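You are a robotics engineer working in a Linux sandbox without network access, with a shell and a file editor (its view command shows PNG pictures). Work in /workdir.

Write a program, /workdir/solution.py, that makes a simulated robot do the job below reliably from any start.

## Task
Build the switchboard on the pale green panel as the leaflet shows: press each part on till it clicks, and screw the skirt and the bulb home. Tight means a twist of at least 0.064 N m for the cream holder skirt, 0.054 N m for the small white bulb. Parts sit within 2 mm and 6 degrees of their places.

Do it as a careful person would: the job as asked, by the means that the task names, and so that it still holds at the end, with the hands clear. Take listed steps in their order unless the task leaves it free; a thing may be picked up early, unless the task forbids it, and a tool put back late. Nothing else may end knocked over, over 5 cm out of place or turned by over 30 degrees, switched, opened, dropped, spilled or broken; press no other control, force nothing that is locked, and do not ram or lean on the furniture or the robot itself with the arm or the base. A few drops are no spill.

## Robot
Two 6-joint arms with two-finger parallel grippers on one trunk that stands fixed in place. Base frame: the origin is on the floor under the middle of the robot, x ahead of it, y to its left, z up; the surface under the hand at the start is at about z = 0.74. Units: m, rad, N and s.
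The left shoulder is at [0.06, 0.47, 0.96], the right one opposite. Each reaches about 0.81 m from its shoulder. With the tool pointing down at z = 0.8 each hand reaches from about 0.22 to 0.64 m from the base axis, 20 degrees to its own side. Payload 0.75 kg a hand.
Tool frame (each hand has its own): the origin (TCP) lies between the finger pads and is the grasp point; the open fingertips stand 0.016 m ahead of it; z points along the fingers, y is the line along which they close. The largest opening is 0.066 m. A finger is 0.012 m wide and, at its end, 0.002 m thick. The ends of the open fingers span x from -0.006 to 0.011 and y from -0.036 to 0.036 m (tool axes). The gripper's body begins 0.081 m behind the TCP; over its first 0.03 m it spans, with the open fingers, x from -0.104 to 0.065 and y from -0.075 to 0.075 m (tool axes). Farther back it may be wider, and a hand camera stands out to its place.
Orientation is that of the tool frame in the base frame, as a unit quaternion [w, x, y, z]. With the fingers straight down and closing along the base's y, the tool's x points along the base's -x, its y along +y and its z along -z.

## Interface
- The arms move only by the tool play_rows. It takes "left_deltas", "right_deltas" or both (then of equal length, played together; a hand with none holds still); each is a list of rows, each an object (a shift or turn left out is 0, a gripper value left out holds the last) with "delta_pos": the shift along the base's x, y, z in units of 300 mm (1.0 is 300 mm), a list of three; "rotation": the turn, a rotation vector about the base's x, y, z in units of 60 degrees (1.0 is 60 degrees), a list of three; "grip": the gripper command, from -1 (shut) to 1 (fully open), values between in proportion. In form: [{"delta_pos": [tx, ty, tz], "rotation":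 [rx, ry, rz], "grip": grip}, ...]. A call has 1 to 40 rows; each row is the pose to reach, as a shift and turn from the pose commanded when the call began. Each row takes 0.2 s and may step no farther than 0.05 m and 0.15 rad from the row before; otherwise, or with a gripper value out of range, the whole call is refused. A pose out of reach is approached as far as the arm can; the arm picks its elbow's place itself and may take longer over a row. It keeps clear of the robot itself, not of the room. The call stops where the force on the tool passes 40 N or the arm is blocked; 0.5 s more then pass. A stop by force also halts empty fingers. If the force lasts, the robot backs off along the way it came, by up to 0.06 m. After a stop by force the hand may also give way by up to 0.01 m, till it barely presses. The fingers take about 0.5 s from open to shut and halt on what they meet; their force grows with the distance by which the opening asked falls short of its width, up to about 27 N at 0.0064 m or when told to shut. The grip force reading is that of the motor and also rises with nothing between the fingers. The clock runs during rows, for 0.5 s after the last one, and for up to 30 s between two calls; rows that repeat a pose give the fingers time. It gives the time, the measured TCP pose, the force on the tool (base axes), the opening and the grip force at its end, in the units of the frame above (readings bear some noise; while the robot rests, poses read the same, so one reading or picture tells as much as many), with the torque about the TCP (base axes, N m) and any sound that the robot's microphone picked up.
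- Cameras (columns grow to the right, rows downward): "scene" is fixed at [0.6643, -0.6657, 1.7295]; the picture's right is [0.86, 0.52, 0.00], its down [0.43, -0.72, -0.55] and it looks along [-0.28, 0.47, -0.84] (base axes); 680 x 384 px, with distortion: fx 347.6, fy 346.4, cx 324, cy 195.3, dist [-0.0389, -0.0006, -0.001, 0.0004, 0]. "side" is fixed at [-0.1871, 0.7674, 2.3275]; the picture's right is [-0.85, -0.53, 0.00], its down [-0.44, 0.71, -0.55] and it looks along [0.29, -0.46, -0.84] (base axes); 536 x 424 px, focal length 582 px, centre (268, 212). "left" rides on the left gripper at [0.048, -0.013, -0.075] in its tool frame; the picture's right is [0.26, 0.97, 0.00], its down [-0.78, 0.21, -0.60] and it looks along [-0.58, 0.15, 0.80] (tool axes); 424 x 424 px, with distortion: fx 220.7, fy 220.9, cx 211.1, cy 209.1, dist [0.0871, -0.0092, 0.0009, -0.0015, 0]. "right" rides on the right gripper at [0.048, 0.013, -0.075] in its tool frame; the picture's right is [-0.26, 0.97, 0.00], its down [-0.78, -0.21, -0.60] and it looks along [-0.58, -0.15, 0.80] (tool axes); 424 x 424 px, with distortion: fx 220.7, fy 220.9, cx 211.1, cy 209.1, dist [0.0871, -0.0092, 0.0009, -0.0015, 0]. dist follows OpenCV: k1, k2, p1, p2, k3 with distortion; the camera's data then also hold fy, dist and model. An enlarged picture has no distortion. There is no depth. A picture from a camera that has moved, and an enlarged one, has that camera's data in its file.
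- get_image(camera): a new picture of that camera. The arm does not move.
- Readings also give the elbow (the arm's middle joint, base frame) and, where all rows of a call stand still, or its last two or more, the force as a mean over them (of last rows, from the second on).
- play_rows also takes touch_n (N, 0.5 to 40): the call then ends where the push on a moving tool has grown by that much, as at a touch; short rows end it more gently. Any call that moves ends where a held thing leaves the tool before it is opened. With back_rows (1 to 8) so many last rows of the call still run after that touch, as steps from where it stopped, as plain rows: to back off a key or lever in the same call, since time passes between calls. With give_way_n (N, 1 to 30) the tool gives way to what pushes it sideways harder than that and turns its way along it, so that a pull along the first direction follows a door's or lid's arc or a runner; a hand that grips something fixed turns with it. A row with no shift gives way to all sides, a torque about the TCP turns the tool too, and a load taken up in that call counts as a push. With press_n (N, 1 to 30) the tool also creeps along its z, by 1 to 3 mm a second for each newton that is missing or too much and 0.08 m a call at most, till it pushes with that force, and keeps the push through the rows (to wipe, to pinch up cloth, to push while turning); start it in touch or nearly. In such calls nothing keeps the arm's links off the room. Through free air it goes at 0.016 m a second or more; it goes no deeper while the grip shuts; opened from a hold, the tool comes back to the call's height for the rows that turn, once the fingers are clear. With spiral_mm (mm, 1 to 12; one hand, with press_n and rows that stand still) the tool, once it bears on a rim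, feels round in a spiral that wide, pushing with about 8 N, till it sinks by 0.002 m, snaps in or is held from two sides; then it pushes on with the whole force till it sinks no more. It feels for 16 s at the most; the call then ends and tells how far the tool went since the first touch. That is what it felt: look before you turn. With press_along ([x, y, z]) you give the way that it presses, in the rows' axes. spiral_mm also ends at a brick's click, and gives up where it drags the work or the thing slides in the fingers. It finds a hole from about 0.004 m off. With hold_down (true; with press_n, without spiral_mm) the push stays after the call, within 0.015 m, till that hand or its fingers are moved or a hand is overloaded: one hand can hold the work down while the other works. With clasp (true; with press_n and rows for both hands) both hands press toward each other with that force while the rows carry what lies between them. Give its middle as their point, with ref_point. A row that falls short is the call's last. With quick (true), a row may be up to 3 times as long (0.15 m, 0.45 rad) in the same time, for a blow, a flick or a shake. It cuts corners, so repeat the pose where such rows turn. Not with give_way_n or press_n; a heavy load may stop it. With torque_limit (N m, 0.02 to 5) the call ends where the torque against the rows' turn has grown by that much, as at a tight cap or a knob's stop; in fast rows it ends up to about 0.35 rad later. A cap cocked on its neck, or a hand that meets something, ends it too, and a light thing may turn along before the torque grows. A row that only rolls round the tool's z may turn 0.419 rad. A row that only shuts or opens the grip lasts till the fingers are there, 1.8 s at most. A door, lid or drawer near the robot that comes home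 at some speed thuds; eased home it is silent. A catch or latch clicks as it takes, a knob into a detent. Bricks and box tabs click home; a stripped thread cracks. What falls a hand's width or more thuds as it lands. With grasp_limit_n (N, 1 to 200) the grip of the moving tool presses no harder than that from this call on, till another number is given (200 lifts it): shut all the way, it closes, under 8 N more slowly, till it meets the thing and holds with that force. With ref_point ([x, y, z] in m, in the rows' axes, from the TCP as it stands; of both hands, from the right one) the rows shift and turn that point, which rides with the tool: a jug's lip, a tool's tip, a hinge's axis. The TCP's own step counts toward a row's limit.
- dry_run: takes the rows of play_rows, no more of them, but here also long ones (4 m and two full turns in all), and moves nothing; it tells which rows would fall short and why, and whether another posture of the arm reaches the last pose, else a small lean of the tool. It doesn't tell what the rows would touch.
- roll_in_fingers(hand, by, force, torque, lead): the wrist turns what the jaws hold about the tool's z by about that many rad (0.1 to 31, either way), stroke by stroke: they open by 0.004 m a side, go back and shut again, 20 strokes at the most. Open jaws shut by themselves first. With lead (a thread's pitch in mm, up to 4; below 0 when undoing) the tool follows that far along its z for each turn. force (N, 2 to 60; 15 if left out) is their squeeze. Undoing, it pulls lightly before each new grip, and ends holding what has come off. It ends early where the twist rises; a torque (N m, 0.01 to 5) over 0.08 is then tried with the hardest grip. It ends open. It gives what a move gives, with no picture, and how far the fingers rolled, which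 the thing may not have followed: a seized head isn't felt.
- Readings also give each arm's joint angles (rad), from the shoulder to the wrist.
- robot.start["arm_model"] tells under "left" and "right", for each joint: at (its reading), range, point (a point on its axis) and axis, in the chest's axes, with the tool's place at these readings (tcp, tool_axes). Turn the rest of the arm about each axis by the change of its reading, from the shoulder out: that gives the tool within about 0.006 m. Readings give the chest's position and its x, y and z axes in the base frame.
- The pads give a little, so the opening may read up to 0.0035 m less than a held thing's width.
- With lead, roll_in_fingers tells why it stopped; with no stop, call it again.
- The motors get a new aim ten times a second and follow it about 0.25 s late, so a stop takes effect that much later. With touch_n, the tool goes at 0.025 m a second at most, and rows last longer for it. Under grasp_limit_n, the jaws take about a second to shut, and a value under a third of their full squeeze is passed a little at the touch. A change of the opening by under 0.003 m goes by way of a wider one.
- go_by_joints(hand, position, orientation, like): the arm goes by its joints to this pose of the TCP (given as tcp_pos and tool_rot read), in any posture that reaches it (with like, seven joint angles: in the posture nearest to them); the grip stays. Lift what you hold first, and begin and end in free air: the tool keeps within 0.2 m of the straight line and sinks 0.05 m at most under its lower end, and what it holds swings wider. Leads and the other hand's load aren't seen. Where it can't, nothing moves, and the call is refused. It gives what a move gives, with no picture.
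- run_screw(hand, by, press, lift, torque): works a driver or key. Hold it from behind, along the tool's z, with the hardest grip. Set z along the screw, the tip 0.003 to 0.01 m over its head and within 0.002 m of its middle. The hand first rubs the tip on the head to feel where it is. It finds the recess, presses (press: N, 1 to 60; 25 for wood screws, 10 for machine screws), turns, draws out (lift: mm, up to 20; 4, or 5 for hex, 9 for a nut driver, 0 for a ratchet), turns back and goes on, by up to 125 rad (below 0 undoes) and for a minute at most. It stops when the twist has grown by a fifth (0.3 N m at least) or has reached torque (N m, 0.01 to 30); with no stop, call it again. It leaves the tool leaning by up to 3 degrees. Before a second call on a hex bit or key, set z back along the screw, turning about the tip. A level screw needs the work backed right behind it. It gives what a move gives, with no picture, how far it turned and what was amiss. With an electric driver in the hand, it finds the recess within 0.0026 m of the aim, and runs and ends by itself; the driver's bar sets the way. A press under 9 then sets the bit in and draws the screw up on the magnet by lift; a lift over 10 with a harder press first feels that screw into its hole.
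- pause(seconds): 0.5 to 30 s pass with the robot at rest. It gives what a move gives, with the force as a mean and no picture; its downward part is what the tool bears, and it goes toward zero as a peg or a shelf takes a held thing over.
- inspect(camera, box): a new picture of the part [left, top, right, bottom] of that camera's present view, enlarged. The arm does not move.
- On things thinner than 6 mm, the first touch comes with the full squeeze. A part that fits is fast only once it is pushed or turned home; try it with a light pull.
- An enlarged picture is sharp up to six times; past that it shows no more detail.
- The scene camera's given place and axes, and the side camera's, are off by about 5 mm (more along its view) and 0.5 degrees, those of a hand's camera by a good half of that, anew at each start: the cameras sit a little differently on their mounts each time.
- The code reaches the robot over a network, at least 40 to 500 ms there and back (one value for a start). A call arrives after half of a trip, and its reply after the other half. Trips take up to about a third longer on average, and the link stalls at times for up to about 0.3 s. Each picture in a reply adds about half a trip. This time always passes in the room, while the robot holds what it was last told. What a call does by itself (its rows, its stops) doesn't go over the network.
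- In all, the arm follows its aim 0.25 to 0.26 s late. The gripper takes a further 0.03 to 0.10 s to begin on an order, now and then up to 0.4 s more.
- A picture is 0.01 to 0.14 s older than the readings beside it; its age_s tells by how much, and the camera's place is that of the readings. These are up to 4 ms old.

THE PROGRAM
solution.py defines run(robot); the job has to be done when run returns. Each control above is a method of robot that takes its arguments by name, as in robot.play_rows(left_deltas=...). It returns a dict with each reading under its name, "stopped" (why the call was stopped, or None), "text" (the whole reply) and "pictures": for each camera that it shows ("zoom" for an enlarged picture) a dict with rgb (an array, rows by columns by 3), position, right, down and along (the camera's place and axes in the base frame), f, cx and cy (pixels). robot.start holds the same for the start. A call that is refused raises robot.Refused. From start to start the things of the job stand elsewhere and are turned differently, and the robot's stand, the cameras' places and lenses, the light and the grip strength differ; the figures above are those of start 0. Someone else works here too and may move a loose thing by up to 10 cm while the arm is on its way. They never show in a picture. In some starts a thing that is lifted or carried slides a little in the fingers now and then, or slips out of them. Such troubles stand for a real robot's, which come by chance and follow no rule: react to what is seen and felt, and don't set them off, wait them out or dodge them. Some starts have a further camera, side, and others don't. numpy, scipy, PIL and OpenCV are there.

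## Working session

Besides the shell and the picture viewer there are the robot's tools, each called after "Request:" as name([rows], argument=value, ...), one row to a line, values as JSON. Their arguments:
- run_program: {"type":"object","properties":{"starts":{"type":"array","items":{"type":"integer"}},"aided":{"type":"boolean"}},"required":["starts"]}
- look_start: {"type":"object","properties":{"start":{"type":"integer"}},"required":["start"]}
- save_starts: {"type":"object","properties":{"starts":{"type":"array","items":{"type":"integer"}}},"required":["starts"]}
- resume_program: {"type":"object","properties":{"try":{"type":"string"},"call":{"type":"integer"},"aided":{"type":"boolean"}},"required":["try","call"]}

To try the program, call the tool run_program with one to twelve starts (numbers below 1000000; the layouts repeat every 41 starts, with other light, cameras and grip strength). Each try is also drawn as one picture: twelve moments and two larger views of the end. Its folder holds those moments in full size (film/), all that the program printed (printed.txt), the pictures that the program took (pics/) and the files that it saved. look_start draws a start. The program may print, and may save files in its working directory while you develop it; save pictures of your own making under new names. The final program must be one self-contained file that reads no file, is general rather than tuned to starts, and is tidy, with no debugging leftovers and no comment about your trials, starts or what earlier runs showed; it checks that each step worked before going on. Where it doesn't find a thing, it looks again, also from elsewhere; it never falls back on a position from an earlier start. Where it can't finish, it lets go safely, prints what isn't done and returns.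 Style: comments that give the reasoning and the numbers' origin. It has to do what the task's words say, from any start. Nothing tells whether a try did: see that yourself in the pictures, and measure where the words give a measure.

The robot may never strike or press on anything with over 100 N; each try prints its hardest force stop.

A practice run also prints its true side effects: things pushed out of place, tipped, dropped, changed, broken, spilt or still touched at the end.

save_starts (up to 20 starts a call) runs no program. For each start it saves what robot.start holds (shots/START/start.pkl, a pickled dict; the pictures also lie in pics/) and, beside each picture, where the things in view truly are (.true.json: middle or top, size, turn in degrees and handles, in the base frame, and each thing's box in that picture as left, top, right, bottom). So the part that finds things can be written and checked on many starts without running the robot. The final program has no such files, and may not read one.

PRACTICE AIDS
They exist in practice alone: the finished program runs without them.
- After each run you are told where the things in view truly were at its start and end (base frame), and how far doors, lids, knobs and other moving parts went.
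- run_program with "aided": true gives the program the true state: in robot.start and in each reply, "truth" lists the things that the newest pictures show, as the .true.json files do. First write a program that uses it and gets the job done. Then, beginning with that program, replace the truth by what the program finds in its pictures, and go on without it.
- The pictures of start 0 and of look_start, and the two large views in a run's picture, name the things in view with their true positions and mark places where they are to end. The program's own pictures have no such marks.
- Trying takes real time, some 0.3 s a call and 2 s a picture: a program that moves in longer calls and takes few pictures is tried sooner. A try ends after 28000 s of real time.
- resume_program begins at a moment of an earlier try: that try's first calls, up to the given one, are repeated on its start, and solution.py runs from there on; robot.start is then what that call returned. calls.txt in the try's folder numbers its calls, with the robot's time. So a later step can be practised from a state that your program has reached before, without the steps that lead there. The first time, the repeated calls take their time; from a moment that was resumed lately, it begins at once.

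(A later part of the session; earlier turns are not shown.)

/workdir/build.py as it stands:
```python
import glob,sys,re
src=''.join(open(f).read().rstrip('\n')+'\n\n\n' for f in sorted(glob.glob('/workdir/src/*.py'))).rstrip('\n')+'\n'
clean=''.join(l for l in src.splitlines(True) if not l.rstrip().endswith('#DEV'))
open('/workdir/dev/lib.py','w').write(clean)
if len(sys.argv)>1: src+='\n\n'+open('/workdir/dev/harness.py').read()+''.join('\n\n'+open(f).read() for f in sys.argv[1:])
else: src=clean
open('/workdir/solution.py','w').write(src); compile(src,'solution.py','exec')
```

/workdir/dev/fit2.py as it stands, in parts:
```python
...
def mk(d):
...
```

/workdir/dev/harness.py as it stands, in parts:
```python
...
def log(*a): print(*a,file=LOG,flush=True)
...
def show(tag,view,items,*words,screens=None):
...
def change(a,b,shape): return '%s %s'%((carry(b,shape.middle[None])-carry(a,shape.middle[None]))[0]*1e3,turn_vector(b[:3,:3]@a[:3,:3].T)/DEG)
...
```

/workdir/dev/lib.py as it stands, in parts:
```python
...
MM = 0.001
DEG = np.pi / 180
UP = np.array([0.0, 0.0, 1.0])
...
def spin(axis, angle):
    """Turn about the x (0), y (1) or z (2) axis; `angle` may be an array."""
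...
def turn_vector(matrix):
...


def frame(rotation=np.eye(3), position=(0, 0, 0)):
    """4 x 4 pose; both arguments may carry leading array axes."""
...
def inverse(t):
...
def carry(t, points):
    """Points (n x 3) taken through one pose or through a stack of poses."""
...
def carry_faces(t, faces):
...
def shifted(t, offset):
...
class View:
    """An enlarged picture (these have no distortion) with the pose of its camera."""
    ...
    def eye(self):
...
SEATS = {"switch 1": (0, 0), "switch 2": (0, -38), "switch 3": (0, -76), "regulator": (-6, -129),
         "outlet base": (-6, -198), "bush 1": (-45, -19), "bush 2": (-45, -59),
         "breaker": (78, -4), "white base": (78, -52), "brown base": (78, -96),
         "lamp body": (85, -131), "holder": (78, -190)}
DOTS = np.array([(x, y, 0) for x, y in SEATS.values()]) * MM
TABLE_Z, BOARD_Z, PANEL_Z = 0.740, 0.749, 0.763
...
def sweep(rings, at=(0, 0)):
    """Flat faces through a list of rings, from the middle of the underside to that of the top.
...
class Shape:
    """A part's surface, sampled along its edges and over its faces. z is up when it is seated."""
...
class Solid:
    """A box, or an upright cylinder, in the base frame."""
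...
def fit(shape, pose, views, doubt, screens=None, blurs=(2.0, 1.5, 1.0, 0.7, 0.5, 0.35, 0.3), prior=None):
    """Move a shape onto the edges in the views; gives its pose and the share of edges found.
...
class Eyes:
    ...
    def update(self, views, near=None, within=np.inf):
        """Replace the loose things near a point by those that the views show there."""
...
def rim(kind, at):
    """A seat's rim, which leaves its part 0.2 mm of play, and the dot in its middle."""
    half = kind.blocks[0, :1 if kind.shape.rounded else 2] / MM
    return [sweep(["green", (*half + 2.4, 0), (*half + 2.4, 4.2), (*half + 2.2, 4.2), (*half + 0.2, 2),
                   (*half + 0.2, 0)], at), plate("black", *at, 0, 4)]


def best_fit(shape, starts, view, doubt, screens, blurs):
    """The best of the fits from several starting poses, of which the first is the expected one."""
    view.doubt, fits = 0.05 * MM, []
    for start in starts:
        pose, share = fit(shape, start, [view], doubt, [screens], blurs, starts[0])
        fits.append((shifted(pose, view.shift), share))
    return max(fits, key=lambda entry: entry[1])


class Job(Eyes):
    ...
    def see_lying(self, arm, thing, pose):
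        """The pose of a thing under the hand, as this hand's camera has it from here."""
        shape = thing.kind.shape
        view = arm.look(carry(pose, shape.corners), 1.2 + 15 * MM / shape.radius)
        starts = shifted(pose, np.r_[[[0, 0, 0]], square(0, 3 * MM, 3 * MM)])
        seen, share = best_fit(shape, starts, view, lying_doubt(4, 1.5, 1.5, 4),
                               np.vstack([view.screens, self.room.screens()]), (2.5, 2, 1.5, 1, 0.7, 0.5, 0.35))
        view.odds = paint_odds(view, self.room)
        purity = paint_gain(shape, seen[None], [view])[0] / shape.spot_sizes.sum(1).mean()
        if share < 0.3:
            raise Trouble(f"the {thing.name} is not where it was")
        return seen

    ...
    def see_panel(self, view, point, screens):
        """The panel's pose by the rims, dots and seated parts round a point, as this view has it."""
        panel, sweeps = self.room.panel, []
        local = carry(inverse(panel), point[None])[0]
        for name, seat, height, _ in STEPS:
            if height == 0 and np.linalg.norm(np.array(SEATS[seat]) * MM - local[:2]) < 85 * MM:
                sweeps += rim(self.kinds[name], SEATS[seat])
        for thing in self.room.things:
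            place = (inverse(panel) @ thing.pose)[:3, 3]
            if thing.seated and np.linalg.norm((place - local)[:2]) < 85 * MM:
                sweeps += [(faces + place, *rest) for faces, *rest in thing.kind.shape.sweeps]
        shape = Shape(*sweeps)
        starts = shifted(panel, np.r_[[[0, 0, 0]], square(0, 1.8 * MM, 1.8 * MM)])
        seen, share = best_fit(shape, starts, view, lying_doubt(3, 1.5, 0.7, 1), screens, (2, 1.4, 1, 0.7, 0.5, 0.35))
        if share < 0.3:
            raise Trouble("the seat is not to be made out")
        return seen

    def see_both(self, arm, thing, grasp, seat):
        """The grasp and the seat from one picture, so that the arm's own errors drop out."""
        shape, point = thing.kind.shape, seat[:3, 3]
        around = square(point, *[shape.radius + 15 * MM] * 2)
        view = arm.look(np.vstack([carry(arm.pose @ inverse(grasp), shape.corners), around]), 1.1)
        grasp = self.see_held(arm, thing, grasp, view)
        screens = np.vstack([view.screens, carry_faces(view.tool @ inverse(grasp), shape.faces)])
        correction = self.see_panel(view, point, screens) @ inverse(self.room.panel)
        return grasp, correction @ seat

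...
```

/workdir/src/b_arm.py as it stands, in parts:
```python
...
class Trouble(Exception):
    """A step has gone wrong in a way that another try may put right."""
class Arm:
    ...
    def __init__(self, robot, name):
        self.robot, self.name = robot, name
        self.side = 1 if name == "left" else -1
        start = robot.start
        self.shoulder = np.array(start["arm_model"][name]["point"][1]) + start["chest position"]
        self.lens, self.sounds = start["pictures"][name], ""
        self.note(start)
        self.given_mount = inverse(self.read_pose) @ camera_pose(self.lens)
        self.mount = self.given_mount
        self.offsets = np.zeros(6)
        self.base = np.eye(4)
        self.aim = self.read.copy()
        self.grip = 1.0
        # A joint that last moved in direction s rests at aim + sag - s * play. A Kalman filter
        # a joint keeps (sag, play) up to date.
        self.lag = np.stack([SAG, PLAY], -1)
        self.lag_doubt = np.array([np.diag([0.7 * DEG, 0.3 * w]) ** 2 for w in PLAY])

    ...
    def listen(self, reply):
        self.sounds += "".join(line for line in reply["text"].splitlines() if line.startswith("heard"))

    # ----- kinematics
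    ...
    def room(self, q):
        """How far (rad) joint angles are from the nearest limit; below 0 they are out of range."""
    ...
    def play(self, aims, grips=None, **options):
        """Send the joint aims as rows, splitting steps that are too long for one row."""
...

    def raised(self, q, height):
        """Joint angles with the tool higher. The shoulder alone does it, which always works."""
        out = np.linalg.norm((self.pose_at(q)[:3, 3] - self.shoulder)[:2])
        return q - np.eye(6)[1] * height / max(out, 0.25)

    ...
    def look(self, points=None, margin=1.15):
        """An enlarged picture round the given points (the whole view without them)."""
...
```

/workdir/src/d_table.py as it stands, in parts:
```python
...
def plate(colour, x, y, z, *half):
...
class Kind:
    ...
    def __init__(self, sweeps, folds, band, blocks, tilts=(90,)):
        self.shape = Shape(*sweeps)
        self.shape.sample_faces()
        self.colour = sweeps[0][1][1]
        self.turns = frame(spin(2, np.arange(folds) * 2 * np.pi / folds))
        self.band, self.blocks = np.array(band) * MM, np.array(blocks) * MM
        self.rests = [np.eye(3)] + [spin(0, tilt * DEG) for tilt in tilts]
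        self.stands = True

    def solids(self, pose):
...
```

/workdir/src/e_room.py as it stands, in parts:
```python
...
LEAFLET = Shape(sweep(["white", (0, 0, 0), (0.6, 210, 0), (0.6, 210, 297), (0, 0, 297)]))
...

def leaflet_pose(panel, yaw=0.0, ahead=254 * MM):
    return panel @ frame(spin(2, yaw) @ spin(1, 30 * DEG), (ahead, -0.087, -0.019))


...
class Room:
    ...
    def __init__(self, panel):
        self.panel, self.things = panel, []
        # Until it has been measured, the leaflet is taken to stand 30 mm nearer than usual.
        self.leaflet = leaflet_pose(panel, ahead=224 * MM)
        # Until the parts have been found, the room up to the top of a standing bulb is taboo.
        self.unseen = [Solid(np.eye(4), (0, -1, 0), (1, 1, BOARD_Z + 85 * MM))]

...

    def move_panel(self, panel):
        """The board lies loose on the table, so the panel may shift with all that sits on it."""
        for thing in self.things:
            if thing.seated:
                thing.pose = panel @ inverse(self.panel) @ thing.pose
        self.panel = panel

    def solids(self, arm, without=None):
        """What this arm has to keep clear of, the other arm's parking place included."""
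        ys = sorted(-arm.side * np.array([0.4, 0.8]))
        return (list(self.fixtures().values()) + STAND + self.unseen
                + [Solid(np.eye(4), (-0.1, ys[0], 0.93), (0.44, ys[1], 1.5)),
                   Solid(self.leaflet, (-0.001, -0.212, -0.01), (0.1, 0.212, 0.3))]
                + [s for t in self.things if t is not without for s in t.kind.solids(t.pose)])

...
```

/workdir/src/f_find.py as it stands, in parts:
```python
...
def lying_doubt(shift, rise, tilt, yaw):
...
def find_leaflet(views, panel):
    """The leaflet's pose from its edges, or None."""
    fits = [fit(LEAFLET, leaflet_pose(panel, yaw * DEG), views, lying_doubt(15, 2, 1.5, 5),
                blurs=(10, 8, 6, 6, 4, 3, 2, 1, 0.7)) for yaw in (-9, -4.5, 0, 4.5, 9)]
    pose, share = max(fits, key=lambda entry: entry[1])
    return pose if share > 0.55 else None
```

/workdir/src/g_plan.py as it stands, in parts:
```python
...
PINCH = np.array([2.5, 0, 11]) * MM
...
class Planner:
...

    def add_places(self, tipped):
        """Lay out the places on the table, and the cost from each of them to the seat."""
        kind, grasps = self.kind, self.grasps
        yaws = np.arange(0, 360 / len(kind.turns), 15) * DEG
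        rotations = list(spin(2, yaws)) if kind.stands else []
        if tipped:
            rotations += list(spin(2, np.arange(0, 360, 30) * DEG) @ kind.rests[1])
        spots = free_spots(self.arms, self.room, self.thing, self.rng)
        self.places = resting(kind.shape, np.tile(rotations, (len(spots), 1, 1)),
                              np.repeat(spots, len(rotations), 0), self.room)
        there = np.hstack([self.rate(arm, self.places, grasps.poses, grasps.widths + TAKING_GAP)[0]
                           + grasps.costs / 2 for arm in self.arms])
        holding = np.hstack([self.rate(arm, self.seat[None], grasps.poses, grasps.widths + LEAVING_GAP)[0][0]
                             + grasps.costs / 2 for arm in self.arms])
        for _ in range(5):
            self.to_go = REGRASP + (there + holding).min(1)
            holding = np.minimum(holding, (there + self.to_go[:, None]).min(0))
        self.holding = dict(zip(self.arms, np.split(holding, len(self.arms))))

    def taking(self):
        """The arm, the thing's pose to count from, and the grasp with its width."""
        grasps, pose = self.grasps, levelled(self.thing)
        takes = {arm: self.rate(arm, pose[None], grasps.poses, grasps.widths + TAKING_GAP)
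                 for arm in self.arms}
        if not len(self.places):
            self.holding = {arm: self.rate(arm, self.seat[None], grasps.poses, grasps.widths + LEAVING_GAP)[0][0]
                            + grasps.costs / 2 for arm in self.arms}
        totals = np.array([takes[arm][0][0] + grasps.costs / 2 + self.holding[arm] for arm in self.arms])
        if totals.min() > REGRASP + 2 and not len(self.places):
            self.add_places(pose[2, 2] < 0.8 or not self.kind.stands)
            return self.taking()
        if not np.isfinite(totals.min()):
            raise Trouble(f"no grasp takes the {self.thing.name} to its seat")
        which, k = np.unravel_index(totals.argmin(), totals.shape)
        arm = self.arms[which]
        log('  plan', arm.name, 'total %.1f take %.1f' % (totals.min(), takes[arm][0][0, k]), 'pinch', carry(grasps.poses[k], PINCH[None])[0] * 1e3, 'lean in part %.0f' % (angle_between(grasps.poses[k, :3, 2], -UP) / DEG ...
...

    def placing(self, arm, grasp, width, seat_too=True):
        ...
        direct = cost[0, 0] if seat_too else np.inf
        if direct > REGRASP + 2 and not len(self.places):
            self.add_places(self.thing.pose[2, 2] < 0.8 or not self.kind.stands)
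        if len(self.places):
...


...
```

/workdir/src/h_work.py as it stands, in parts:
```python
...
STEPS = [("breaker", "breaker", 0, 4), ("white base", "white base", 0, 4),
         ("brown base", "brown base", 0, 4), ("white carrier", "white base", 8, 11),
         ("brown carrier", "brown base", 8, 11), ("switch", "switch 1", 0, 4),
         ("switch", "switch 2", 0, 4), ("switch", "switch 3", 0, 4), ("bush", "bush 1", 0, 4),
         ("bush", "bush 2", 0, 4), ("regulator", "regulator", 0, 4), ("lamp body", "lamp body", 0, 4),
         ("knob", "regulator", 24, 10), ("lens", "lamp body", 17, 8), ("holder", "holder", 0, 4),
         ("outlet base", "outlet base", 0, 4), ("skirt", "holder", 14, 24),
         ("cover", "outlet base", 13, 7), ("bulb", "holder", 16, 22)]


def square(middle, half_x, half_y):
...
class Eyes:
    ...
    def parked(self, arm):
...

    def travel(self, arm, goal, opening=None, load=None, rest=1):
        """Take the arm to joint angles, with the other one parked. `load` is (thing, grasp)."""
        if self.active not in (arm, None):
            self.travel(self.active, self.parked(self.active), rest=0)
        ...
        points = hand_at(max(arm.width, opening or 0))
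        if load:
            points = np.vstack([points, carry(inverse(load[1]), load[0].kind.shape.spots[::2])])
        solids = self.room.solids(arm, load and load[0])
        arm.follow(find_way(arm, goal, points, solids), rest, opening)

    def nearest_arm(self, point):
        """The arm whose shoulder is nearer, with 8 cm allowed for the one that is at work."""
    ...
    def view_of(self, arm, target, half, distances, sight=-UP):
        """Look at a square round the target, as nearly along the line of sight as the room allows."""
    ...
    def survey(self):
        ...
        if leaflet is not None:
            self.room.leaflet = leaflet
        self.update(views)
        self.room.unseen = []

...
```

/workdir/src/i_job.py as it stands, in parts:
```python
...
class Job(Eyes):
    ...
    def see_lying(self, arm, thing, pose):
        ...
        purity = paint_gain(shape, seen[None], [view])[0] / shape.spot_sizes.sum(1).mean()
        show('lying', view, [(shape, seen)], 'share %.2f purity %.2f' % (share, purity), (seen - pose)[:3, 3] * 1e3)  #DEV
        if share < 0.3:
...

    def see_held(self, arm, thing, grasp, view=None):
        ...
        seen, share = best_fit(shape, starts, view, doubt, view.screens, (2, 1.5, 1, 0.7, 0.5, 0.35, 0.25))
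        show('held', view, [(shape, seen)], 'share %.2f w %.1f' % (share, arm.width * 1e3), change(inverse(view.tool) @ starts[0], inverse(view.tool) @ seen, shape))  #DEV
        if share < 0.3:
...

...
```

```bash
cd /workdir; grep -n -E "=====|mouth| in | F[0-9]+|!!" runs/013_start0/log.txt | cut -c1-170 | head -120; head -5 runs/013_start0/calls.txt | cut -c1-200
```

```text
5:===== ('breaker', 'breaker', 0, 4)
8:  plan left total 10.6 take 0.0 pinch [ 0.    0.   14.75] lean in part 0 0.0 w 32
17:  plan right total 2.8 take 0.9 pinch [ 0.    0.   14.75] lean in part 38 1.0 w 32
27:     mouth [0.41 0.17 7.85] [-0.18  0.1  -0.13] [-6.  -7.9  2.9] 30.9 []
28:     in [-0.23 -0.23  1.16] [-0.17 -0.1  -0.15] [ -9.8 -12.7   5.1] 30.9 []
29:     F4 [-0.96 -0.29  0.32] [-0.36 -0.37 -0.69] [-2.9 -3.8  8. ] 30.9 []
30:     F8 [-1.2  -0.48 -0.76] [-0.72 -0.97 -0.93] [-1.1 -0.9 10.9] 30.9 ['heard: snap']
32:===== ('white base', 'white base', 0, 4)
35:  plan left total 10.7 take 0.3 pinch [ 0.    0.   11.75] lean in part 23 -1.0 w 27
44:  plan right total 2.7 take 0.5 pinch [ 0.  0. 17.] lean in part 30 1.0 w 54
52:     mouth [0.11 0.58 7.55] [ 0.01 -0.05  0.01] [8.7 5.7 0.1] 53.1 []
53:     in [ 0.1  -0.3   2.07] [ 0.14  0.12 -0.32] [-0.9 -1.8  6.9] 53.1 []
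54:     F4 [ 0.2  -1.15  0.84] [ 0.3   0.21 -0.01] [-7.  -2.4  8.5] 53.1 ['heard: snap']
56:===== ('brown base', 'brown base', 0, 4)
59:  plan left total 14.5 take 2.2 pinch [ 0.    0.   11.75] lean in part 38 1.0 w 54
68:  plan right total 3.5 take 1.2 pinch [ 0.  0. 17.] lean in part 38 -1.0 w 27
76:     mouth [-0.09 -0.51  7.69] [-0.1  -0.03  0.11] [-9.5 -8.8  4.5] 25.8 []
77:     in [ 0.42 -0.08  1.55] [-0.11 -0.02 -0.28] [-7.6 -6.5  5.6] 25.8 []
78:     F4 [0.53 0.29 0.58] [ 0.28  0.01 -0.38] [1.3 2.  7.7] 26.1 ['heard: snap']
80:===== ('white carrier', 'white base', 8, 11)
83:  plan left total 7.5 take 0.0 pinch [ 0.   0.  15.5] lean in part 0 0.0 w 23
92:  plan right total 0.5 take 0.0 pinch [ 0.  0. 22.] lean in part 0 0.0 w 23
100:     mouth [ 0.15 -0.31 13.8 ] [ 0.08  0.14 -0.12] [ 5.9  6.2 -0.6] 22.0 []
101:     in [ 0.47 -0.6   8.01] [-0.02  0.27 -0.16] [ 5.4  5.2 17. ] 22.0 []
102:     F4 [-0.75 -0.59  4.6 ] [ 0.09  0.03 -0.28] [-9.4 -8.4 12.1] 22.0 []
103:     F8 [-1.09 -1.02  1.1 ] [ 0.09 -0.08 -0.3 ] [-7.2 -5.3 11.6] 22.0 ['heard: snap']
105:===== ('brown carrier', 'brown base', 8, 11)
108:  plan left total 7.5 take 0.0 pinch [ 0.   0.  15.5] lean in part 0 0.0 w 23
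117:  plan right total 0.6 take 0.0 pinch [ 0.  0. 22.] lean in part 0 0.0 w 23
125:     mouth [ 0.52  0.49 13.92] [-0.18  0.18  0.06] [-17.4 -11.8   0.6] 22.0 []
126:     in [0.62 0.9  7.61] [-0.16  0.29 -0.21] [ 2.   1.8 14.3] 22.0 []
127:     F4 [0.33 0.69 7.21] [-0.16  0.3  -0.1 ] [-1.2  0.2 17.9] 22.0 []
128:     F8 [-0.35 -0.43  6.69] [ 0.06  0.17 -0.1 ] [-1.1  0.2 21.7] 22.0 []
129:     F12 [-1.12 -0.64  0.28] [ 0.17 -0.17 -0.12] [ 1.8  0.2 16.7] 22.0 ['heard: snap']
131:===== ('switch', 'switch 1', 0, 4)
134:  plan right total 1.4 take 0.2 pinch [ 0.  0. 15.] lean in part 23 -1.0 w 24
142:     mouth [-0.06  0.34  6.83] [-0.1   0.22 -0.04] [ 5.5  8.6 -7.3] 23.0 []
143:     in [0.51 0.27 2.44] [ 0.   -0.02 -0.04] [2.8 3.7 6.6] 23.0 []
144:     F4 [0.23 0.21 1.65] [ 0.13 -0.02 -0.14] [ 5.3  9.5 10.6] 23.0 ['heard: snap']
146:===== ('switch', 'switch 2', 0, 4)
149:  plan right total 4.4 take 1.6 pinch [ 0.  0. 15.] lean in part 38 -1.0 w 24
157:     mouth [-0.21  0.27  6.95] [ 0.32 -0.07 -0.04] [1.4 4.9 4.3] 23.2 []
158:     in [0.61 0.68 1.97] [ 0.38 -0.19  0.08] [-7.5 -9.5  7.5] 23.2 []
159:     F4 [-0.33  0.42  1.06] [ 0.33  0.32 -0.06] [-4.8 -7.9  7.7] 23.2 ['heard: snap']
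161:===== ('switch', 'switch 3', 0, 4)
164:  plan right total 1.7 take 0.1 pinch [ 0.  0. 15.] lean in part 15 -1.0 w 44
172:     mouth [1.78 1.49 9.13] [ 0.02  0.22 -0.05] [-10.  -11.1  -2.5] 42.9 []
173:     in [ 0.23 -0.27  1.84] [ 0.2   0.06 -0.03] [1.7 1.4 9.6] 42.9 []
174:     F4 [-0.43 -0.86  0.85] [ 0.18 -0.09 -0.14] [-5.  -7.1 12.3] 42.9 ['heard: snap']
176:===== ('bush', 'bush 1', 0, 4)
179:  plan left total 1.6 take 0.2 pinch [ 0.  0. 14.] lean in part 23 1.0 w 14
187:     mouth [0.13 0.06 7.53] [ 0.17 -0.2   0.14] [ 3.5 -7.2 -0.3] 12.4 []
188:     in [-0.79  0.45  0.56] [-0.02 -0.4   0.06] [-2.5  9.5  8.7] 12.4 ['heard: snap']
190:===== ('bush', 'bush 2', 0, 4)
193:  plan left total 2.5 take 0.5 pinch [ 0.  0. 14.] lean in part 30 -1.0 w 14
202:  plan right total 0.6 take 0.0 pinch [ 0.  0. 14.] lean in part 0 0.0 w 14
210:     mouth [0.09 0.02 7.34] [-0.08 -0.15  0.01] [ -9.2 -12.6   3.8] 12.9 []
211:     in [-0.39  1.13  1.26] [ 0.16 -0.14 -0.16] [-2.2 -2.4  7.3] 12.9 []
212:     F4 [-0.38  1.01  0.25] [ 0.16 -0.14 -0.17] [-1.5 -2.   8.9] 12.8 ['heard: snap']
214:===== ('regulator', 'regulator', 0, 4)
217:  plan right total 1.2 take 0.0 pinch [ 0.  0. 20.] lean in part 15 1.0 w 46
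225:     mouth [0.95 0.38 7.97] [ 0.11 -0.11  0.34] [ 9.9  6.1 -0.3] 45.2 []
226:     in [0.05 0.33 1.17] [ 0.06 -0.    0.08] [-2.5 -0.5  6.8] 45.2 []
227:     F4 [0.06 0.42 0.26] [ 0.06 -0.    0.07] [-0.4 -0.9  9.7] 45.2 ['heard: snap']
229:===== ('lamp body', 'lamp body', 0, 4)
232:  plan left total 10.9 take 1.8 pinch [ 0.   0.  14.5] lean in part 38 1.0 w 18
241:  plan right total 0.7 take 0.0 pinch [ 0.   0.  14.5] lean in part 0 0.0 w 18
249:     mouth [0.9  0.04 7.38] [ 0.32 -0.08 -0.05] [-9.1 -6.1  1.4] 16.6 []
250:     in [ 0.32 -0.68  2.2 ] [ 0.24 -0.01  0.01] [0.7 0.4 6. ] 16.6 []
251:     F4 [-0.08 -1.29  0.9 ] [ 0.01 -0.12 -0.08] [-2.7 -3.   8.8] 16.6 ['heard: snap']
253:===== ('knob', 'regulator', 24, 10)
256:  plan right total 0.6 take 0.0 pinch [ 0.  0. 12.] lean in part 0 0.0 w 24
264:     mouth [-0.4  -0.49 12.86] [-0.16  0.11  0.02] [ 9.6  8.  -1.1] 22.5 []
265:     in [-0.4   0.18  3.34] [-0.12 -0.14  0.08] [-0.9  0.4 11.5] 22.6 []
266:     F4 [-0.78  0.29  2.45] [-0.08  0.08 -0.15] [-4.8 -3.2 15.6] 22.6 ['heard: snap']
268:===== ('lens', 'lamp body', 17, 8)
271:  plan left total 8.1 take 0.0 pinch [ 0.  0. 11.] lean in part 0 0.0 w 18
280:  plan right total 0.5 take 0.0 pinch [ 0.  0. 11.] lean in part 0 0.0 w 18
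288:     mouth [ 0.16  0.62 11.78] [-0.09 -0.22 -0.1 ] [17.3 10.4 -3.8] 17.1 []
289:     in [0.41 0.91 1.57] [-0.11 -0.2  -0.09] [2.5 2.5 6.3] 17.1 ['heard: pop']
290:     F4 [0.02 0.69 0.17] [-0.11 -0.2  -0.1 ] [-1.3 -0.6  9.9] 17.1 ['heard: snap']
292:===== ('holder', 'holder', 0, 4)
295:  plan right total 0.0 take 0.0 pinch [ 0.   0.  21.5] lean in part 8 -1.0 w 30
303:     mouth [0.21 0.2  7.29] [0.01 0.03 0.24] [-0.7 -0.2  3.8] 29.7 []
304:     in [-1.25 -0.39  2.58] [0.1  0.36 0.11] [-5.9 -1.8 12.2] 29.7 ['heard: snap']
306:===== ('outlet base', 'outlet base', 0, 4)
309:  plan right total 2.0 take 0.0 pinch [ 0.  0. 11.] lean in part 0 0.0 w 44
319:     mouth [0.27 0.04 7.1 ] [ 0.1   0.09 -0.05] [-0.9 -1.2  5.8] 42.7 []
320:     in [ 0.25 -2.39  3.67] [ 0.34 -0.03 -0.06] [ 2.5  1.1 14.1] 42.7 ['heard: snap']
1 2.7 s go_by_joints
2 5.1 s go_by_joints
3 9.7 s play_rows
4 10.0 s inspect
5 15.7 s play_rows
```

```bash
cd /workdir; cat dev/m_pull.py; cut -c1-200 runs/014_start0/log.txt | head -90
```

```text
def run(robot):
    robot=Counted(robot); job=restore(robot,'/workdir/runs/013_start0/state_end.pkl'); a=job.active; room=job.room; out=[]
    for name in ('skirt','bulb','holder'):
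        t=next(t for t in room.things if t.name==name); vs=[]
        az=np.arctan2(*(t.middle-a.shoulder)[1::-1])
        for daz,el in ((0,0),(1.3,.7),(-1.3,.7),(1,1.1),(-1,1.1)):
            v=job.view_of(a,t.middle,t.kind.shape.radius+6*MM,(.14,.19),spin(2,az+daz)@spin(1,-el)@-UP); vs.append({k:x for k,x in v.__dict__.items()})
        out.append((name,t.pose,vs))
    pickle.dump(out,open('close.pkl','wb'))
    for name in ('lens','knob','brown carrier','bush','switch'):
        t=next(t for t in room.things if t.name==name); G=Grasps(t.kind); so=room.solids(a,t)
        c,k=rate_places(a,t.kind,t.pose[None],G.poses,G.widths+8*MM,so); g=(c[0]+G.costs).argmin(); tool=t.pose@t.kind.turns[k[0,g]]@G.poses[g]; w=G.widths[g]
        job.travel(a,a.joints_for(shifted(tool,.035*UP)),w+8*MM); a.move(shifted(tool,.015*UP),.008); a.move(tool,.005); a.settle(tool); a.open_to(0)
        z0=a.pose[:3,3].copy(); log(name,'closed',a.width,a.force,extra(a.reply)); slack,give=a.aim,a.jacobian(a.q)[:3].T@UP/STIFFNESS
        for F in range(2,36,2):
            st=a.play([slack+F*give]); d=(a.pose[:3,3]-z0)*1e3; log('  F',F,d,a.force,'%.1f'%(a.width*1e3),extra(a.reply))
            if st or d[2]>7 or 'pop' in a.reply['text']: break
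        v=a.look(carry(t.pose,t.kind.shape.corners),2.5); show('pulled',v,[])
        for F in range(F,-22,-4):
            st=a.play([slack+F*give]); d=(a.pose[:3,3]-z0)*1e3
            if extra(a.reply): log('  back',F,d,a.force,extra(a.reply))
            if st or 'snap' in a.reply['text']: break
        log(sorted(a.reply)) if name=='lens' else 0
        job.let_go(a,w+6*MM)
lens closed 0.0169 [18.8 10.7  1. ] []
  F 2 [-0.42 -0.08 -0.01] [-0.8 -0.3 -1.8] 16.9 []
  F 4 [0.28 0.32 2.2 ] [14.   7.4 -6.1] 16.9 []
  F 6 [0.08 0.13 3.2 ] [-3.8 -2.5 -7.9] 16.9 []
  F 8 [3.38 2.01 8.54] [15.6  9.9 -5.7] 16.9 []
    001_pulled
['chest axes', 'chest position', 'left_elbow', 'left_finger_force', 'left_ft_force', 'left_joint angles', 'left_tcp_pos', 'left_tool_rot', 'left_width', 'left_wrist_torque', 'pictures', "right joints 
knob closed 0.023 [-5.4 -6.5  4.8] ['heard: snap']
  F 2 [ 0.03 -0.08  0.03] [-0.6 -1.7  1.8] 23.0 []
  F 4 [ 0.02 -0.09  0.02] [2.7 2.  3.4] 23.0 []
  F 6 [ 0.02 -0.09  0.12] [-3.4 -4.6  0.5] 23.0 []
  F 8 [0.02 0.01 0.32] [-3.  -2.5  2.4] 23.0 []
  F 10 [0.01 0.03 0.72] [1.6 1.5 0.3] 23.0 []
  F 12 [0.11 0.03 0.72] [-3.9 -2.3 -2.6] 22.9 []
  F 14 [0.12 0.03 0.73] [ 1.8  0.4 -4.6] 22.9 []
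  F 16 [0.12 0.13 0.83] [-10.   -7.2  -5.5] 22.9 []
  F 18 [0.51 0.54 1.03] [-5.1 -4.9 -4.4] 22.9 ['heard: pop']
    002_pulled
brown carrier closed 0.0219 [2.6 2.  0.2] []
  F 2 [ 0.1  -0.01  0.2 ] [10.9  8.6  0. ] 21.9 []
  F 4 [ 0.3  -0.11  0.3 ] [-4.  -2.6 -3. ] 21.9 []
  F 6 [1.09 0.4  2.8 ] [ 2.2  1.7 -7.7] 21.9 []
  F 8 [1.6  0.32 3.92] [ 4.3  2.8 -7.6] 21.9 []
  F 10 [4.51 1.21 7.86] [ 9.7  8.7 -6. ] 21.9 []
    003_pulled
bush closed 0.012 [ 8.3 10.9  0.6] ['heard: pop']
  F 2 [-0.12 -0.2   0.29] [ 8.3 11.6 -3.9] 12.0 ['heard: snap']
  F 4 [-0.   -0.01 -0.01] [ 2.8  2.4 -4.3] 12.0 []
  F 6 [ 0.01 -0.1   0.21] [ 2.6  5.  -6.2] 12.0 []
  F 8 [ 0.11 -0.08  0.52] [ 5.9  7.3 -6.3] 12.0 []
  F 10 [0.12 0.01 0.93] [ 8.6 12.9 -5.7] 12.0 []
  F 12 [0.3  0.13 2.33] [  1.3   1.1 -13.2] 12.0 []
  F 14 [0.5  0.45 3.74] [  6.6   9.3 -11. ] 12.0 []
  F 16 [0.79 0.15 4.84] [ -2.6  -2.8 -13.6] 12.0 []
  F 18 [0.78 0.26 5.54] [  7.8  11.2 -12.7] 12.0 []
  F 20 [0.87 0.27 6.04] [ -5.5  -4.2 -15.6] 12.0 []
  F 22 [1.06 0.38 6.84] [ -0.7  -0.6 -14.2] 12.0 []
  F 24 [1.03 0.5  7.93] [ -7.1  -8.2 -14.6] 12.0 []
    004_pulled
switch closed 0.0287 [-10.6 -13.2   3.6] []
  F 2 [0.1 0.  0. ] [-4.9 -4.3  3.9] 28.7 []
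  F 4 [0.2 0.  0.2] [-15.5 -17.9   0.4] 28.7 []
  F 6 [0.3  0.01 0.3 ] [-7.3 -9.6  0.7] 28.7 []
  F 8 [ 0.57 -0.3   0.27] [-3.4 -4.9 -0.1] 28.8 []
  F 10 [1.37 0.39 0.96] [ -9.7 -12.8  -1.8] 23.3 ['heard: pop']
    005_pulled
  back 10 [1.57 0.39 1.17] [-4.1 -5.9 -2.5] ['heard: snap']
```

```bash
cd /workdir; grep "== state" runs/013_start0/log.txt; ls runs/013_start0/pics | wc -l; ls runs/013_start0/pics | sed 's/.*_//' | sort | uniq -c; awk '{print $4}' runs/013_start0/calls.txt | sort | uniq -c; grep -E "=====|stroke|turned|end|set" runs/015_start0/log.txt | cut -c1-150; nproc; free -m
```

```text
== state cal call 54 t 138 real 99
== state 00 call 97 t 197 real 158
== state 01 call 146 t 292 real 252
== state 02 call 199 t 386 real 354
== state 03 call 250 t 481 real 452
== state 04 call 303 t 584 real 562
== state 05 call 352 t 687 real 664
== state 06 call 378 t 726 real 704
== state 07 call 404 t 769 real 746
== state 08 call 437 t 830 real 804
== state 09 call 459 t 868 real 836
== state 10 call 506 t 945 real 914
== state 11 call 530 t 978 real 949
== state 12 call 580 t 1065 real 1023
== state 13 call 609 t 1107 real 1070
== state 14 call 659 t 1197 real 1157
== state 15 call 686 t 1242 real 1203
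== state end call 715 t 1292 real 1264
376
      1 left.json
      1 left.png
      1 right.json
      1 right.png
      1 scene.json
      1 scene.png
      1 side.json
      1 side.png
    184 zoom.json
    184 zoom.png
      2 go_by_joints
    184 inspect
    529 play_rows
===== ('skirt', 'holder', 14, 24)
    009_set 0.63 [0.6  0.99 6.41] tilt 0.5
 stroke 0 w 42.9 10.6 [-0.21  0.26  0.  ] [3.3 2.3 1.2]
    010_turned 0.63 [0.33 1.19 5.47] tilt 0.6
 stroke 1 w 43.2 10.3 [-0.21  0.3   0.03] [ 0.7  0.3 -0.2]
    011_turned 0.61 [0.57 1.36 4.39] tilt 0.7
 stroke 2 w 43.8 10.3 [-0.15  0.14  0.03] [13.1  8.1  0.5]
    012_turned 0.60 [0.82 1.35 3.37] tilt 0.9
 stroke 3 w 44.4 10.7 [-0.04  0.01  0.02] [ 4.2  1.  -0.7]
    013_turned 0.59 [0.87 1.44 2.6 ] tilt 1.3
 stroke 4 w 43.8 10.4 [-0.18  0.15 -0.03] [13.6  7.6 -0.1]
    014_turned 0.55 [0.71 1.51 1.35] tilt 1.1
 stroke 5 w 43.9 10.9 [-0.11 -0.06  0.01] [7.  3.8 0.6]
    015_turned 0.57 [0.97 1.66 1.47] tilt 1.2
 stroke 6 w 44.8 9.8 [-0.2   0.18  0.01] [13.9  7.7 -0.4]
    016_turned 0.48 [0.38 1.25 2.84] tilt 2.0
    017_end 0.47 [ 1.02  0.52 -1.87] tilt 5.3
===== ('bulb', 'holder', 16, 22)
    031_set 0.71 [ 0.81 -0.21 11.77] tilt 0.4
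 stroke 0 w 43.3 10.2 [ 0.05 -0.17  0.  ] [-14.3  -8.1   1. ]
    032_turned 0.77 [ 0.73 -1.17 10.78] tilt 0.9
 stroke 1 w 43.3 10.4 [-0.16  0.14 -0.01] [ 5.2  2.8 -0.8]
    033_turned 0.82 [ 0.96 -1.15  9.47] tilt 1.4
 stroke 2 w 43.5 10.5 [ 0.06 -0.31 -0.01] [6.5 3.2 0.2]
    034_turned 0.78 [-0.53 -0.23  7.82] tilt 1.1
 stroke 3 w 42.9 10.7 [-0.25  0.28 -0.03] [6.1 3.5 0.3]
    035_turned 0.79 [ 0.67 -0.11  6.42] tilt 0.3
 stroke 4 w 42.8 10.5 [ 0.12 -0.33  0.03] [ 0.1  0.8 -0.8]
    036_turned 0.80 [ 1.11 -0.61  5.  ] tilt 0.9
 stroke 5 w 42.5 10.0 [ 0.06 -0.31  0.03] [ 0.8  0.8 -0.7]
    037_turned 0.80 [ 1.48 -1.12  3.47] tilt 1.6
 stroke 6 w 42.4 10.2 [-0.24  0.46  0.03] [3.8 2.3 1.6]
    038_turned 0.81 [ 1.49 -0.99  3.25] tilt 1.8
    039_end 0.73 [1.08 1.48 3.  ] tilt 0.8
2
               total        used        free      shared  buff/cache   available
Mem:            3987         265        3818          13          54        3721
Swap:              0           0           0
```

```bash
cd /workdir; python3 - <<'E'
import re
def sub(path, old, new, count=1):
    s=open(path).read(); assert s.count(old)>=1,(path,old); open(path,'w').write(s.replace(old,new) if count==0 else s.replace(old,new,count))
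# leaflet
sub('src/e_room.py','''def leaflet_pose(panel, yaw=0.0, ahead=254 * MM):
    return panel @ frame(spin(2, yaw) @ spin(1, 30 * DEG), (ahead, -0.087, -0.019))
''','''def leaflet_pose(panel, yaw=0.0, aside=0.0):
    return panel @ frame(spin(2, yaw) @ spin(1, 30 * DEG), (0.247, aside - 0.1, -0.019))
''')
sub('src/e_room.py','''        # Until it has been measured, the leaflet is taken to stand 30 mm nearer than usual.
        self.leaflet = leaflet_pose(panel, ahead=224 * MM)
''','''        # Until it has been measured, the leaflet may be this much nearer or farther to a side.
        self.leaflet, self.leaflet_doubt = leaflet_pose(panel), np.array([25, 45, 0]) * MM
''')
sub('src/e_room.py','''                   Solid(self.leaflet, (-0.001, -0.212, -0.01), (0.1, 0.212, 0.3))]''','''                   Solid(self.leaflet, (-0.001, -0.212, -0.01) - self.leaflet_doubt,
                         (0.1, 0.212, 0.3) + self.leaflet_doubt)]''')
sub('src/f_find.py','''    fits = [fit(LEAFLET, leaflet_pose(panel, yaw * DEG), views, lying_doubt(15, 2, 1.5, 5),
                blurs=(10, 8, 6, 6, 4, 3, 2, 1, 0.7)) for yaw in (-9, -4.5, 0, 4.5, 9)]
    pose, share = max(fits, key=lambda entry: entry[1])
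    return pose if share > 0.55 else None''','''    fits = [fit(LEAFLET, leaflet_pose(panel, yaw * DEG, aside * MM), views, lying_doubt(15, 2, 1.5, 5),
                blurs=(10, 8, 6, 6, 4, 3, 2, 1, 0.7))
            for yaw in (-4.5, 0, 4.5) for aside in (-45, -22, 0, 22, 45)]
    pose, share = max(fits, key=lambda entry: entry[1])
    log('leaflet %.2f' % share, (pose - panel)[:3, 3] * 1e3)  #DEV
    return pose if share > 0.55 else None''')
E
python3 build.py; cat > dev/leaf1.py <<'E'
from fit2 import *
def loadv(f):
    d,p=pickle.load(open(f,'rb')); v=View.__new__(View); v.__dict__.update(d); return v
V=[loadv(f) for f in sorted(glob.glob('/workdir/runs/013_start0/v_001_survey*.pkl'))]
st=pickle.load(open('/workdir/runs/013_start0/state_cal.pkl','rb')); panel=st[2]['room'][2]['panel'][1]
sets=[(V,panel)]
for r in ('009_start20','009_start36'):
    d=pickle.load(open('/workdir/runs/%s/data.pkl'%r,'rb')); sets.append(([mk(v) for v in d['survey']],d['P']))
for V,panel in sets:
    t0=time.time(); fits=[fit(LEAFLET, leaflet_pose(panel, yaw * DEG, aside * MM), V, lying_doubt(15, 2, 1.5, 5),blurs=(10, 8, 6, 6, 4, 3, 2, 1, 0.7)) for yaw in (-4.5, 0, 4.5) for aside in (-45, -22, 0, 22, 45)]
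    print(len(V),time.time()-t0,[('%.2f'%s,int((p-panel)[1,3]*1e3)) for p,s in fits])
E
cd dev; python3 leaf1.py
```

```text
21 2.3387985229492188 [('0.96', -130), ('0.96', -130), ('0.93', -130), ('0.62', -72), ('0.59', -56), ('0.96', -130), ('0.94', -130), ('0.52', -118), ('0.61', -66), ('0.59', -52), ('0.94', -130), ('0.81', -130), ('0.54', -97), ('0.59', -63), ('0.55', -49)]
20 3.119520664215088 [('0.55', -152), ('0.71', -101), ('0.84', -87), ('0.93', -87), ('0.68', -77), ('0.59', -154), ('0.76', -100), ('0.93', -87), ('0.93', -87), ('0.71', -76), ('0.60', -155), ('0.65', -119), ('0.93', -87), ('0.93', -87), ('0.70', -76)]
20 2.9054763317108154 [('0.56', -156), ('0.58', -110), ('0.88', -87), ('0.88', -87), ('0.71', -79), ('0.57', -144), ('0.66', -96), ('0.88', -87), ('0.88', -87), ('0.76', -82), ('0.54', -139), ('0.67', -95), ('0.88', -87), ('0.88', -87), ('0.70', -72)]
```

```bash
cd /workdir; mkdir -p old; cp -r src old/src_ctx3; python3 - <<'E'
def sub(path, old, new):
    s=open(path).read(); assert s.count(old)==1,(path,old,s.count(old)); open(path,'w').write(s.replace(old,new))
sub('src/f_find.py','return pose if share > 0.55 else None','return pose if share > 0.7 else None')
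sub('src/h_work.py','''            self.room.leaflet = leaflet
''','''            self.room.leaflet, self.room.leaflet_doubt = leaflet, np.zeros(3)
''')
sub('src/h_work.py','''("outlet base", "outlet base", 0, 4), ("skirt", "holder", 14, 24),
         ("cover", "outlet base", 13, 7), ("bulb", "holder", 16, 22)]
''','''("outlet base", "outlet base", 0, 4), ("skirt", "holder", 15, 23),
         ("cover", "outlet base", 13, 7), ("bulb", "holder", 18.5, 20)]
''')
sub('src/h_work.py','''    def travel(self, arm, goal, opening=None, load=None, rest=1):
        """Take the arm to joint angles, with the other one parked. `load` is (thing, grasp)."""
''','''    def travel(self, arm, goal, opening=None, hold=None, rest=1):
        """Take the arm, and what it holds, to joint angles, with the other arm parked."""
''')
sub('src/h_work.py','''        if load:
            points = np.vstack([points, carry(inverse(load[1]), load[0].kind.shape.spots[::2])])
        solids = self.room.solids(arm, load and load[0])
''','''        if hold:
            points = np.vstack([points, hold.spots[::2]])
        solids = self.room.solids(arm, hold and hold.thing)
''')
sub('src/d_table.py','''        self.stands = True
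''','')
sub('src/g_plan.py','rotations = list(spin(2, yaws)) if kind.stands else []','rotations = list(spin(2, yaws))')
sub('src/g_plan.py','self.add_places(pose[2, 2] < 0.8 or not self.kind.stands)','self.add_places()')
sub('src/g_plan.py','self.add_places(self.thing.pose[2, 2] < 0.8 or not self.kind.stands)','self.add_places()')
sub('src/g_plan.py','def add_places(self, tipped):','def add_places(self):')
sub('src/g_plan.py','        if tipped:\n','        if self.thing.pose[2, 2] < 0.8:\n')
# arm
sub('src/b_arm.py','''        self.lens, self.sounds = start["pictures"][name], ""
''','''        self.lens, self.snaps, self.pops = start["pictures"][name], 0, 0
''')
sub('src/b_arm.py','''        self.sounds += "".join(line for line in reply["text"].splitlines() if line.startswith("heard"))
''','''        """A catch snaps as it takes, and pops as it lets go."""
        heard = " ".join(line for line in reply["text"].splitlines() if line.startswith("heard"))
        self.snaps += heard.count("snap")
        self.pops += heard.count("pop")
''')
sub('src/b_arm.py','''    def raised(self, q, height):''','''    def relax(self):
        """Aim where the arm is, so that it pushes on nothing and won't spring when it lets go."""
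        self.play([self.read - self.lag[:, 0]])

    def raised(self, q, height):''')
E
cat > src/i_sight.py <<'E'
# ---------------------------------------------------------------------------------------------
# Seeing from close by
# ---------------------------------------------------------------------------------------------

class Hold:
    """A thing in a hand. `grasp` is the tool's pose in the thing's frame."""

    def __init__(self, arm, thing, grasp, width):
        self.arm, self.thing, self.grasp, self.width = arm, thing, grasp, width
        self.share, self.failures = 0.0, 0

    @property
    def pose(self):
        return self.arm.pose @ inverse(self.grasp)

    @property
    def spots(self):
        """Points on the thing, in the tool frame."""
        return carry(inverse(self.grasp), self.thing.kind.shape.spots)

    @property
    def firm(self):
        # The pads give, so the opening reads up to 3.5 mm under the part's width.
        return self.arm.grip < 0 and self.width - 5 * MM < self.arm.width < self.width + 2.5 * MM


def rim(kind, at):
    """A seat's rim, which leaves its part 0.2 mm of play, and the dot in its middle."""
    half = kind.blocks[0, :1 if kind.shape.rounded else 2] / MM
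    return [sweep(["green", (*half + 2.4, 0), (*half + 2.4, 4.2), (*half + 2.2, 4.2), (*half + 0.2, 2),
                   (*half + 0.2, 0)], at), plate("black", *at, 0, 4)]


def best_fit(shape, starts, view, doubt, screens, blurs):
    """The best of the fits from several starting poses, of which the first is the expected one."""
    view.doubt, fits = 0.05 * MM, []
    for start in starts:
        pose, share = fit(shape, start, [view], doubt, [screens], blurs, starts[0])
        fits.append((shifted(pose, view.shift), share))
    return max(fits, key=lambda entry: entry[1])


def around(pose, reach):
    """The pose, and four more that are shifted from it along the diagonals."""
    return shifted(pose, np.r_[[[0, 0, 0]], square(0, reach, reach)])


class Sight(Eyes):
    """Measures parts and seats with the camera of the hand that works on them."""

    def see_lying(self, arm, thing, pose):
        """The pose of a thing under the hand, as this hand's camera has it from here."""
        shape = thing.kind.shape
        view = arm.look(carry(pose, shape.corners), 1.2 + 15 * MM / shape.radius)
        seen, share = best_fit(shape, around(pose, 3 * MM), view, lying_doubt(4, 1.5, 1.5, 4),
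                               np.vstack([view.screens, self.room.screens()]), (2.5, 2, 1.5, 1, 0.7, 0.5, 0.35))
        show('lying', view, [(shape, seen)], 'share %.2f' % share, (seen - pose)[:3, 3] * 1e3)  #DEV
        if share < 0.3:
            raise Trouble(f"the {thing.name} is not where it was")
        return seen

    def see_held(self, hold, view=None):
        """Bring the grasp up to date from the hand's camera."""
        shape = hold.thing.kind.shape
        view = view or hold.arm.look(carry(hold.pose, shape.corners), 1.2 + 8 * MM / shape.radius)

        def search(moves, slide, swivel):
            # Between the fingers a part slides along their faces and swivels about their line.
            axes = np.kron(np.eye(2), view.tool[:3, :3])
            spread = np.r_[np.array([slide, 1, slide]) * MM, np.array([2, swivel, 2]) * DEG]
            moves = np.array(list(moves), float)
            starts = (view.tool @ frame(spin(1, moves[:, 3] * DEG), PINCH + moves[:, :3] * MM)
                      @ frame(position=-PINCH) @ inverse(hold.grasp))
            return best_fit(shape, starts, view, axes @ np.diag(spread ** 2) @ axes.T, view.screens,
                            (2, 1.5, 1, 0.7, 0.5, 0.35, 0.25))

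        seen, share = search([(0, 0, 0, 0), (0, 2, 0, 0), (0, -2, 0, 0), (3, 0, 0, 0), (-3, 0, 0, 0),
                              (0, 0, 3, 0), (0, 0, -3, 0)], 2.5, 6)
        if share < max(0.45, 0.8 * hold.share):
            far = search(itertools.product((0, -4, 4, -8, 8), (0,), (0, -4, 4, 8), (0, -14, 14, -28, 28)), 7, 20)
            log('    wide %.2f -> %.2f' % (share, far[1]))  #DEV
            if far[1] > share + 0.08:
                seen, share = far
        show('held', view, [(shape, seen)], 'share %.2f w %.1f' % (share, hold.arm.width * 1e3), change(inverse(hold.grasp), inverse(view.tool) @ seen, shape))  #DEV
        if share < 0.3:
            raise Trouble(f"the {hold.thing.name} is not in the fingers as it should be")
        hold.grasp, hold.share = inverse(seen) @ view.tool, share

    def panel_shape(self, point, reach, without=None):
        """The rims, dots and seated parts round a point, in the panel's frame."""
        to_panel, sweeps = inverse(self.room.panel), []
        local = carry(to_panel, point[None])[0]
        for name, seat, height, _ in STEPS:
            if height == 0 and np.linalg.norm(np.array(SEATS[seat]) * MM - local[:2]) < reach:
                sweeps += rim(self.kinds[name], SEATS[seat])
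        for thing in self.room.things:
            place = (to_panel @ thing.pose)[:3, 3]
            if thing.seated and thing is not without and np.linalg.norm((place - local)[:2]) < reach:
                sweeps += [(faces + place, *rest) for faces, *rest in thing.kind.shape.sweeps]
        return Shape(*sweeps)

    def see_panel(self, view, point, thing, pose):
        """The motion from where the panel is thought to be to where this view has it.

        The thing at the given pose hides some of it. Half of the motion is put down to the
        arm's own errors, and half to the board, which lies loose on the table.
        """
        panel, shape = self.room.panel, self.panel_shape(point, 85 * MM, thing)
        screens = np.vstack([view.screens, carry_faces(pose, thing.kind.shape.faces)])
        seen, share = best_fit(shape, around(panel, 1.8 * MM), view, lying_doubt(3, 1.5, 0.7, 1), screens,
                               (2, 1.4, 1, 0.7, 0.5, 0.35))
        motion = seen @ inverse(panel)
        show('panel', view, [(shape, seen)], 'share %.2f' % share, (carry(motion, point[None])[0] - point) * 1e3, turn_vector(motion[:3, :3]) / DEG, screens=screens)  #DEV
        if share < 0.3:
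            raise Trouble("the seat is not to be made out")
        return motion

    def see_both(self, hold, seat):
        """The grasp and the seat from one picture, so that the arm's own errors drop out."""
        shape, point = hold.thing.kind.shape, seat[:3, 3]
        rims = square(point, *[shape.radius + 15 * MM] * 2)
        view = hold.arm.look(np.vstack([carry(hold.pose, shape.corners), rims]), 1.1)
        self.see_held(hold, view)
        return self.see_panel(view, point, hold.thing, view.tool @ inverse(hold.grasp)) @ seat

    def see_seated(self, arm, thing, seat):
        """The seat as this hand has it from here, and the thing's pose counted from that."""
        shape, point = thing.kind.shape, seat[:3, 3]
        rims = square(np.r_[point[:2], PANEL_Z], *[shape.radius + 15 * MM] * 2)
        view = arm.look(np.vstack([carry(thing.pose, shape.corners), rims]), 1.1)
        motion = self.see_panel(view, point, thing, thing.pose)
        starts = shifted(motion @ thing.pose, np.array([0, -3, 3, 6])[:, None] * MM * UP)
        screens = np.vstack([view.screens, carry_faces(motion, self.room.screens(thing))])
        seen, share = best_fit(shape, starts, view, lying_doubt(0.7, 4, 3, 2), screens, (2, 1.4, 1, 0.7, 0.5, 0.35))
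        show('seated', view, [(shape, seen)], 'share %.2f' % share, (inverse(motion @ seat) @ seen)[:3, 3] * 1e3, turn_vector((inverse(motion @ seat) @ seen)[:3, :3]) / DEG, screens=screens)  #DEV
        if share < 0.25:
            raise Trouble(f"the {thing.name} is not to be seen in its seat")
        return motion @ seat, inverse(motion @ seat) @ seen

    def find_panel_again(self):
        """Measure the whole panel anew, in case the board has been pushed."""
        panel, middle = self.room.panel, carry(self.room.panel, DOTS).mean(0)
        view = self.view_of(self.nearest_arm(middle), middle, 0.14, (0.26, 0.32))
        if view:
            shape = self.panel_shape(middle, 0.3)
            starts = np.r_[around(panel, 4 * MM), around(panel, 9 * MM)[1:]]
            seen, share = best_fit(shape, starts, view, lying_doubt(10, 0.5, 0.1, 3), view.screens,
                                   (4, 3, 2, 1.4, 1, 0.7, 0.5))
            show('again', view, [(shape, seen)], 'share %.2f' % share, (seen - panel)[:3, 3] * 1e3)  #DEV
            if share > 0.35:
                self.room.move_panel(seen @ inverse(panel), middle)
E
python3 - <<'E'
def sub(path, old, new):
    s=open(path).read(); assert s.count(old)==1,(path,old,s.count(old)); open(path,'w').write(s.replace(old,new))
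sub('/workdir/src/e_room.py','''    def move_panel(self, panel):
        """The board lies loose on the table, so the panel may shift with all that sits on it."""
        for thing in self.things:
            if thing.seated:
                thing.pose = panel @ inverse(self.panel) @ thing.pose
        self.panel = panel
''','''    def move_panel(self, motion, point, share=1.0):
        """Shift the panel and what sits on it, on the level, by a share of a motion seen at a point."""
        rotation = spin(2, share * turn_vector(motion[:3, :3])[2])
        shift = share * (carry(motion, point[None])[0] - point) * [1, 1, 0]
        level = frame(rotation, point + shift - rotation @ point)
        for thing in self.things:
            if thing.seated:
                thing.pose = level @ thing.pose
        self.panel = level @ self.panel
''')
sub('/workdir/src/i_sight.py','''        """The motion from where the panel is thought to be to where this view has it.

        The thing at the given pose hides some of it. Half of the motion is put down to the
        arm's own errors, and half to the board, which lies loose on the table.
        """
''','''        """The motion from where the panel is thought to be to where this view has it.

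        The thing at the given pose hides some of it.
        """
''')
E
```

```text
(no output)
```

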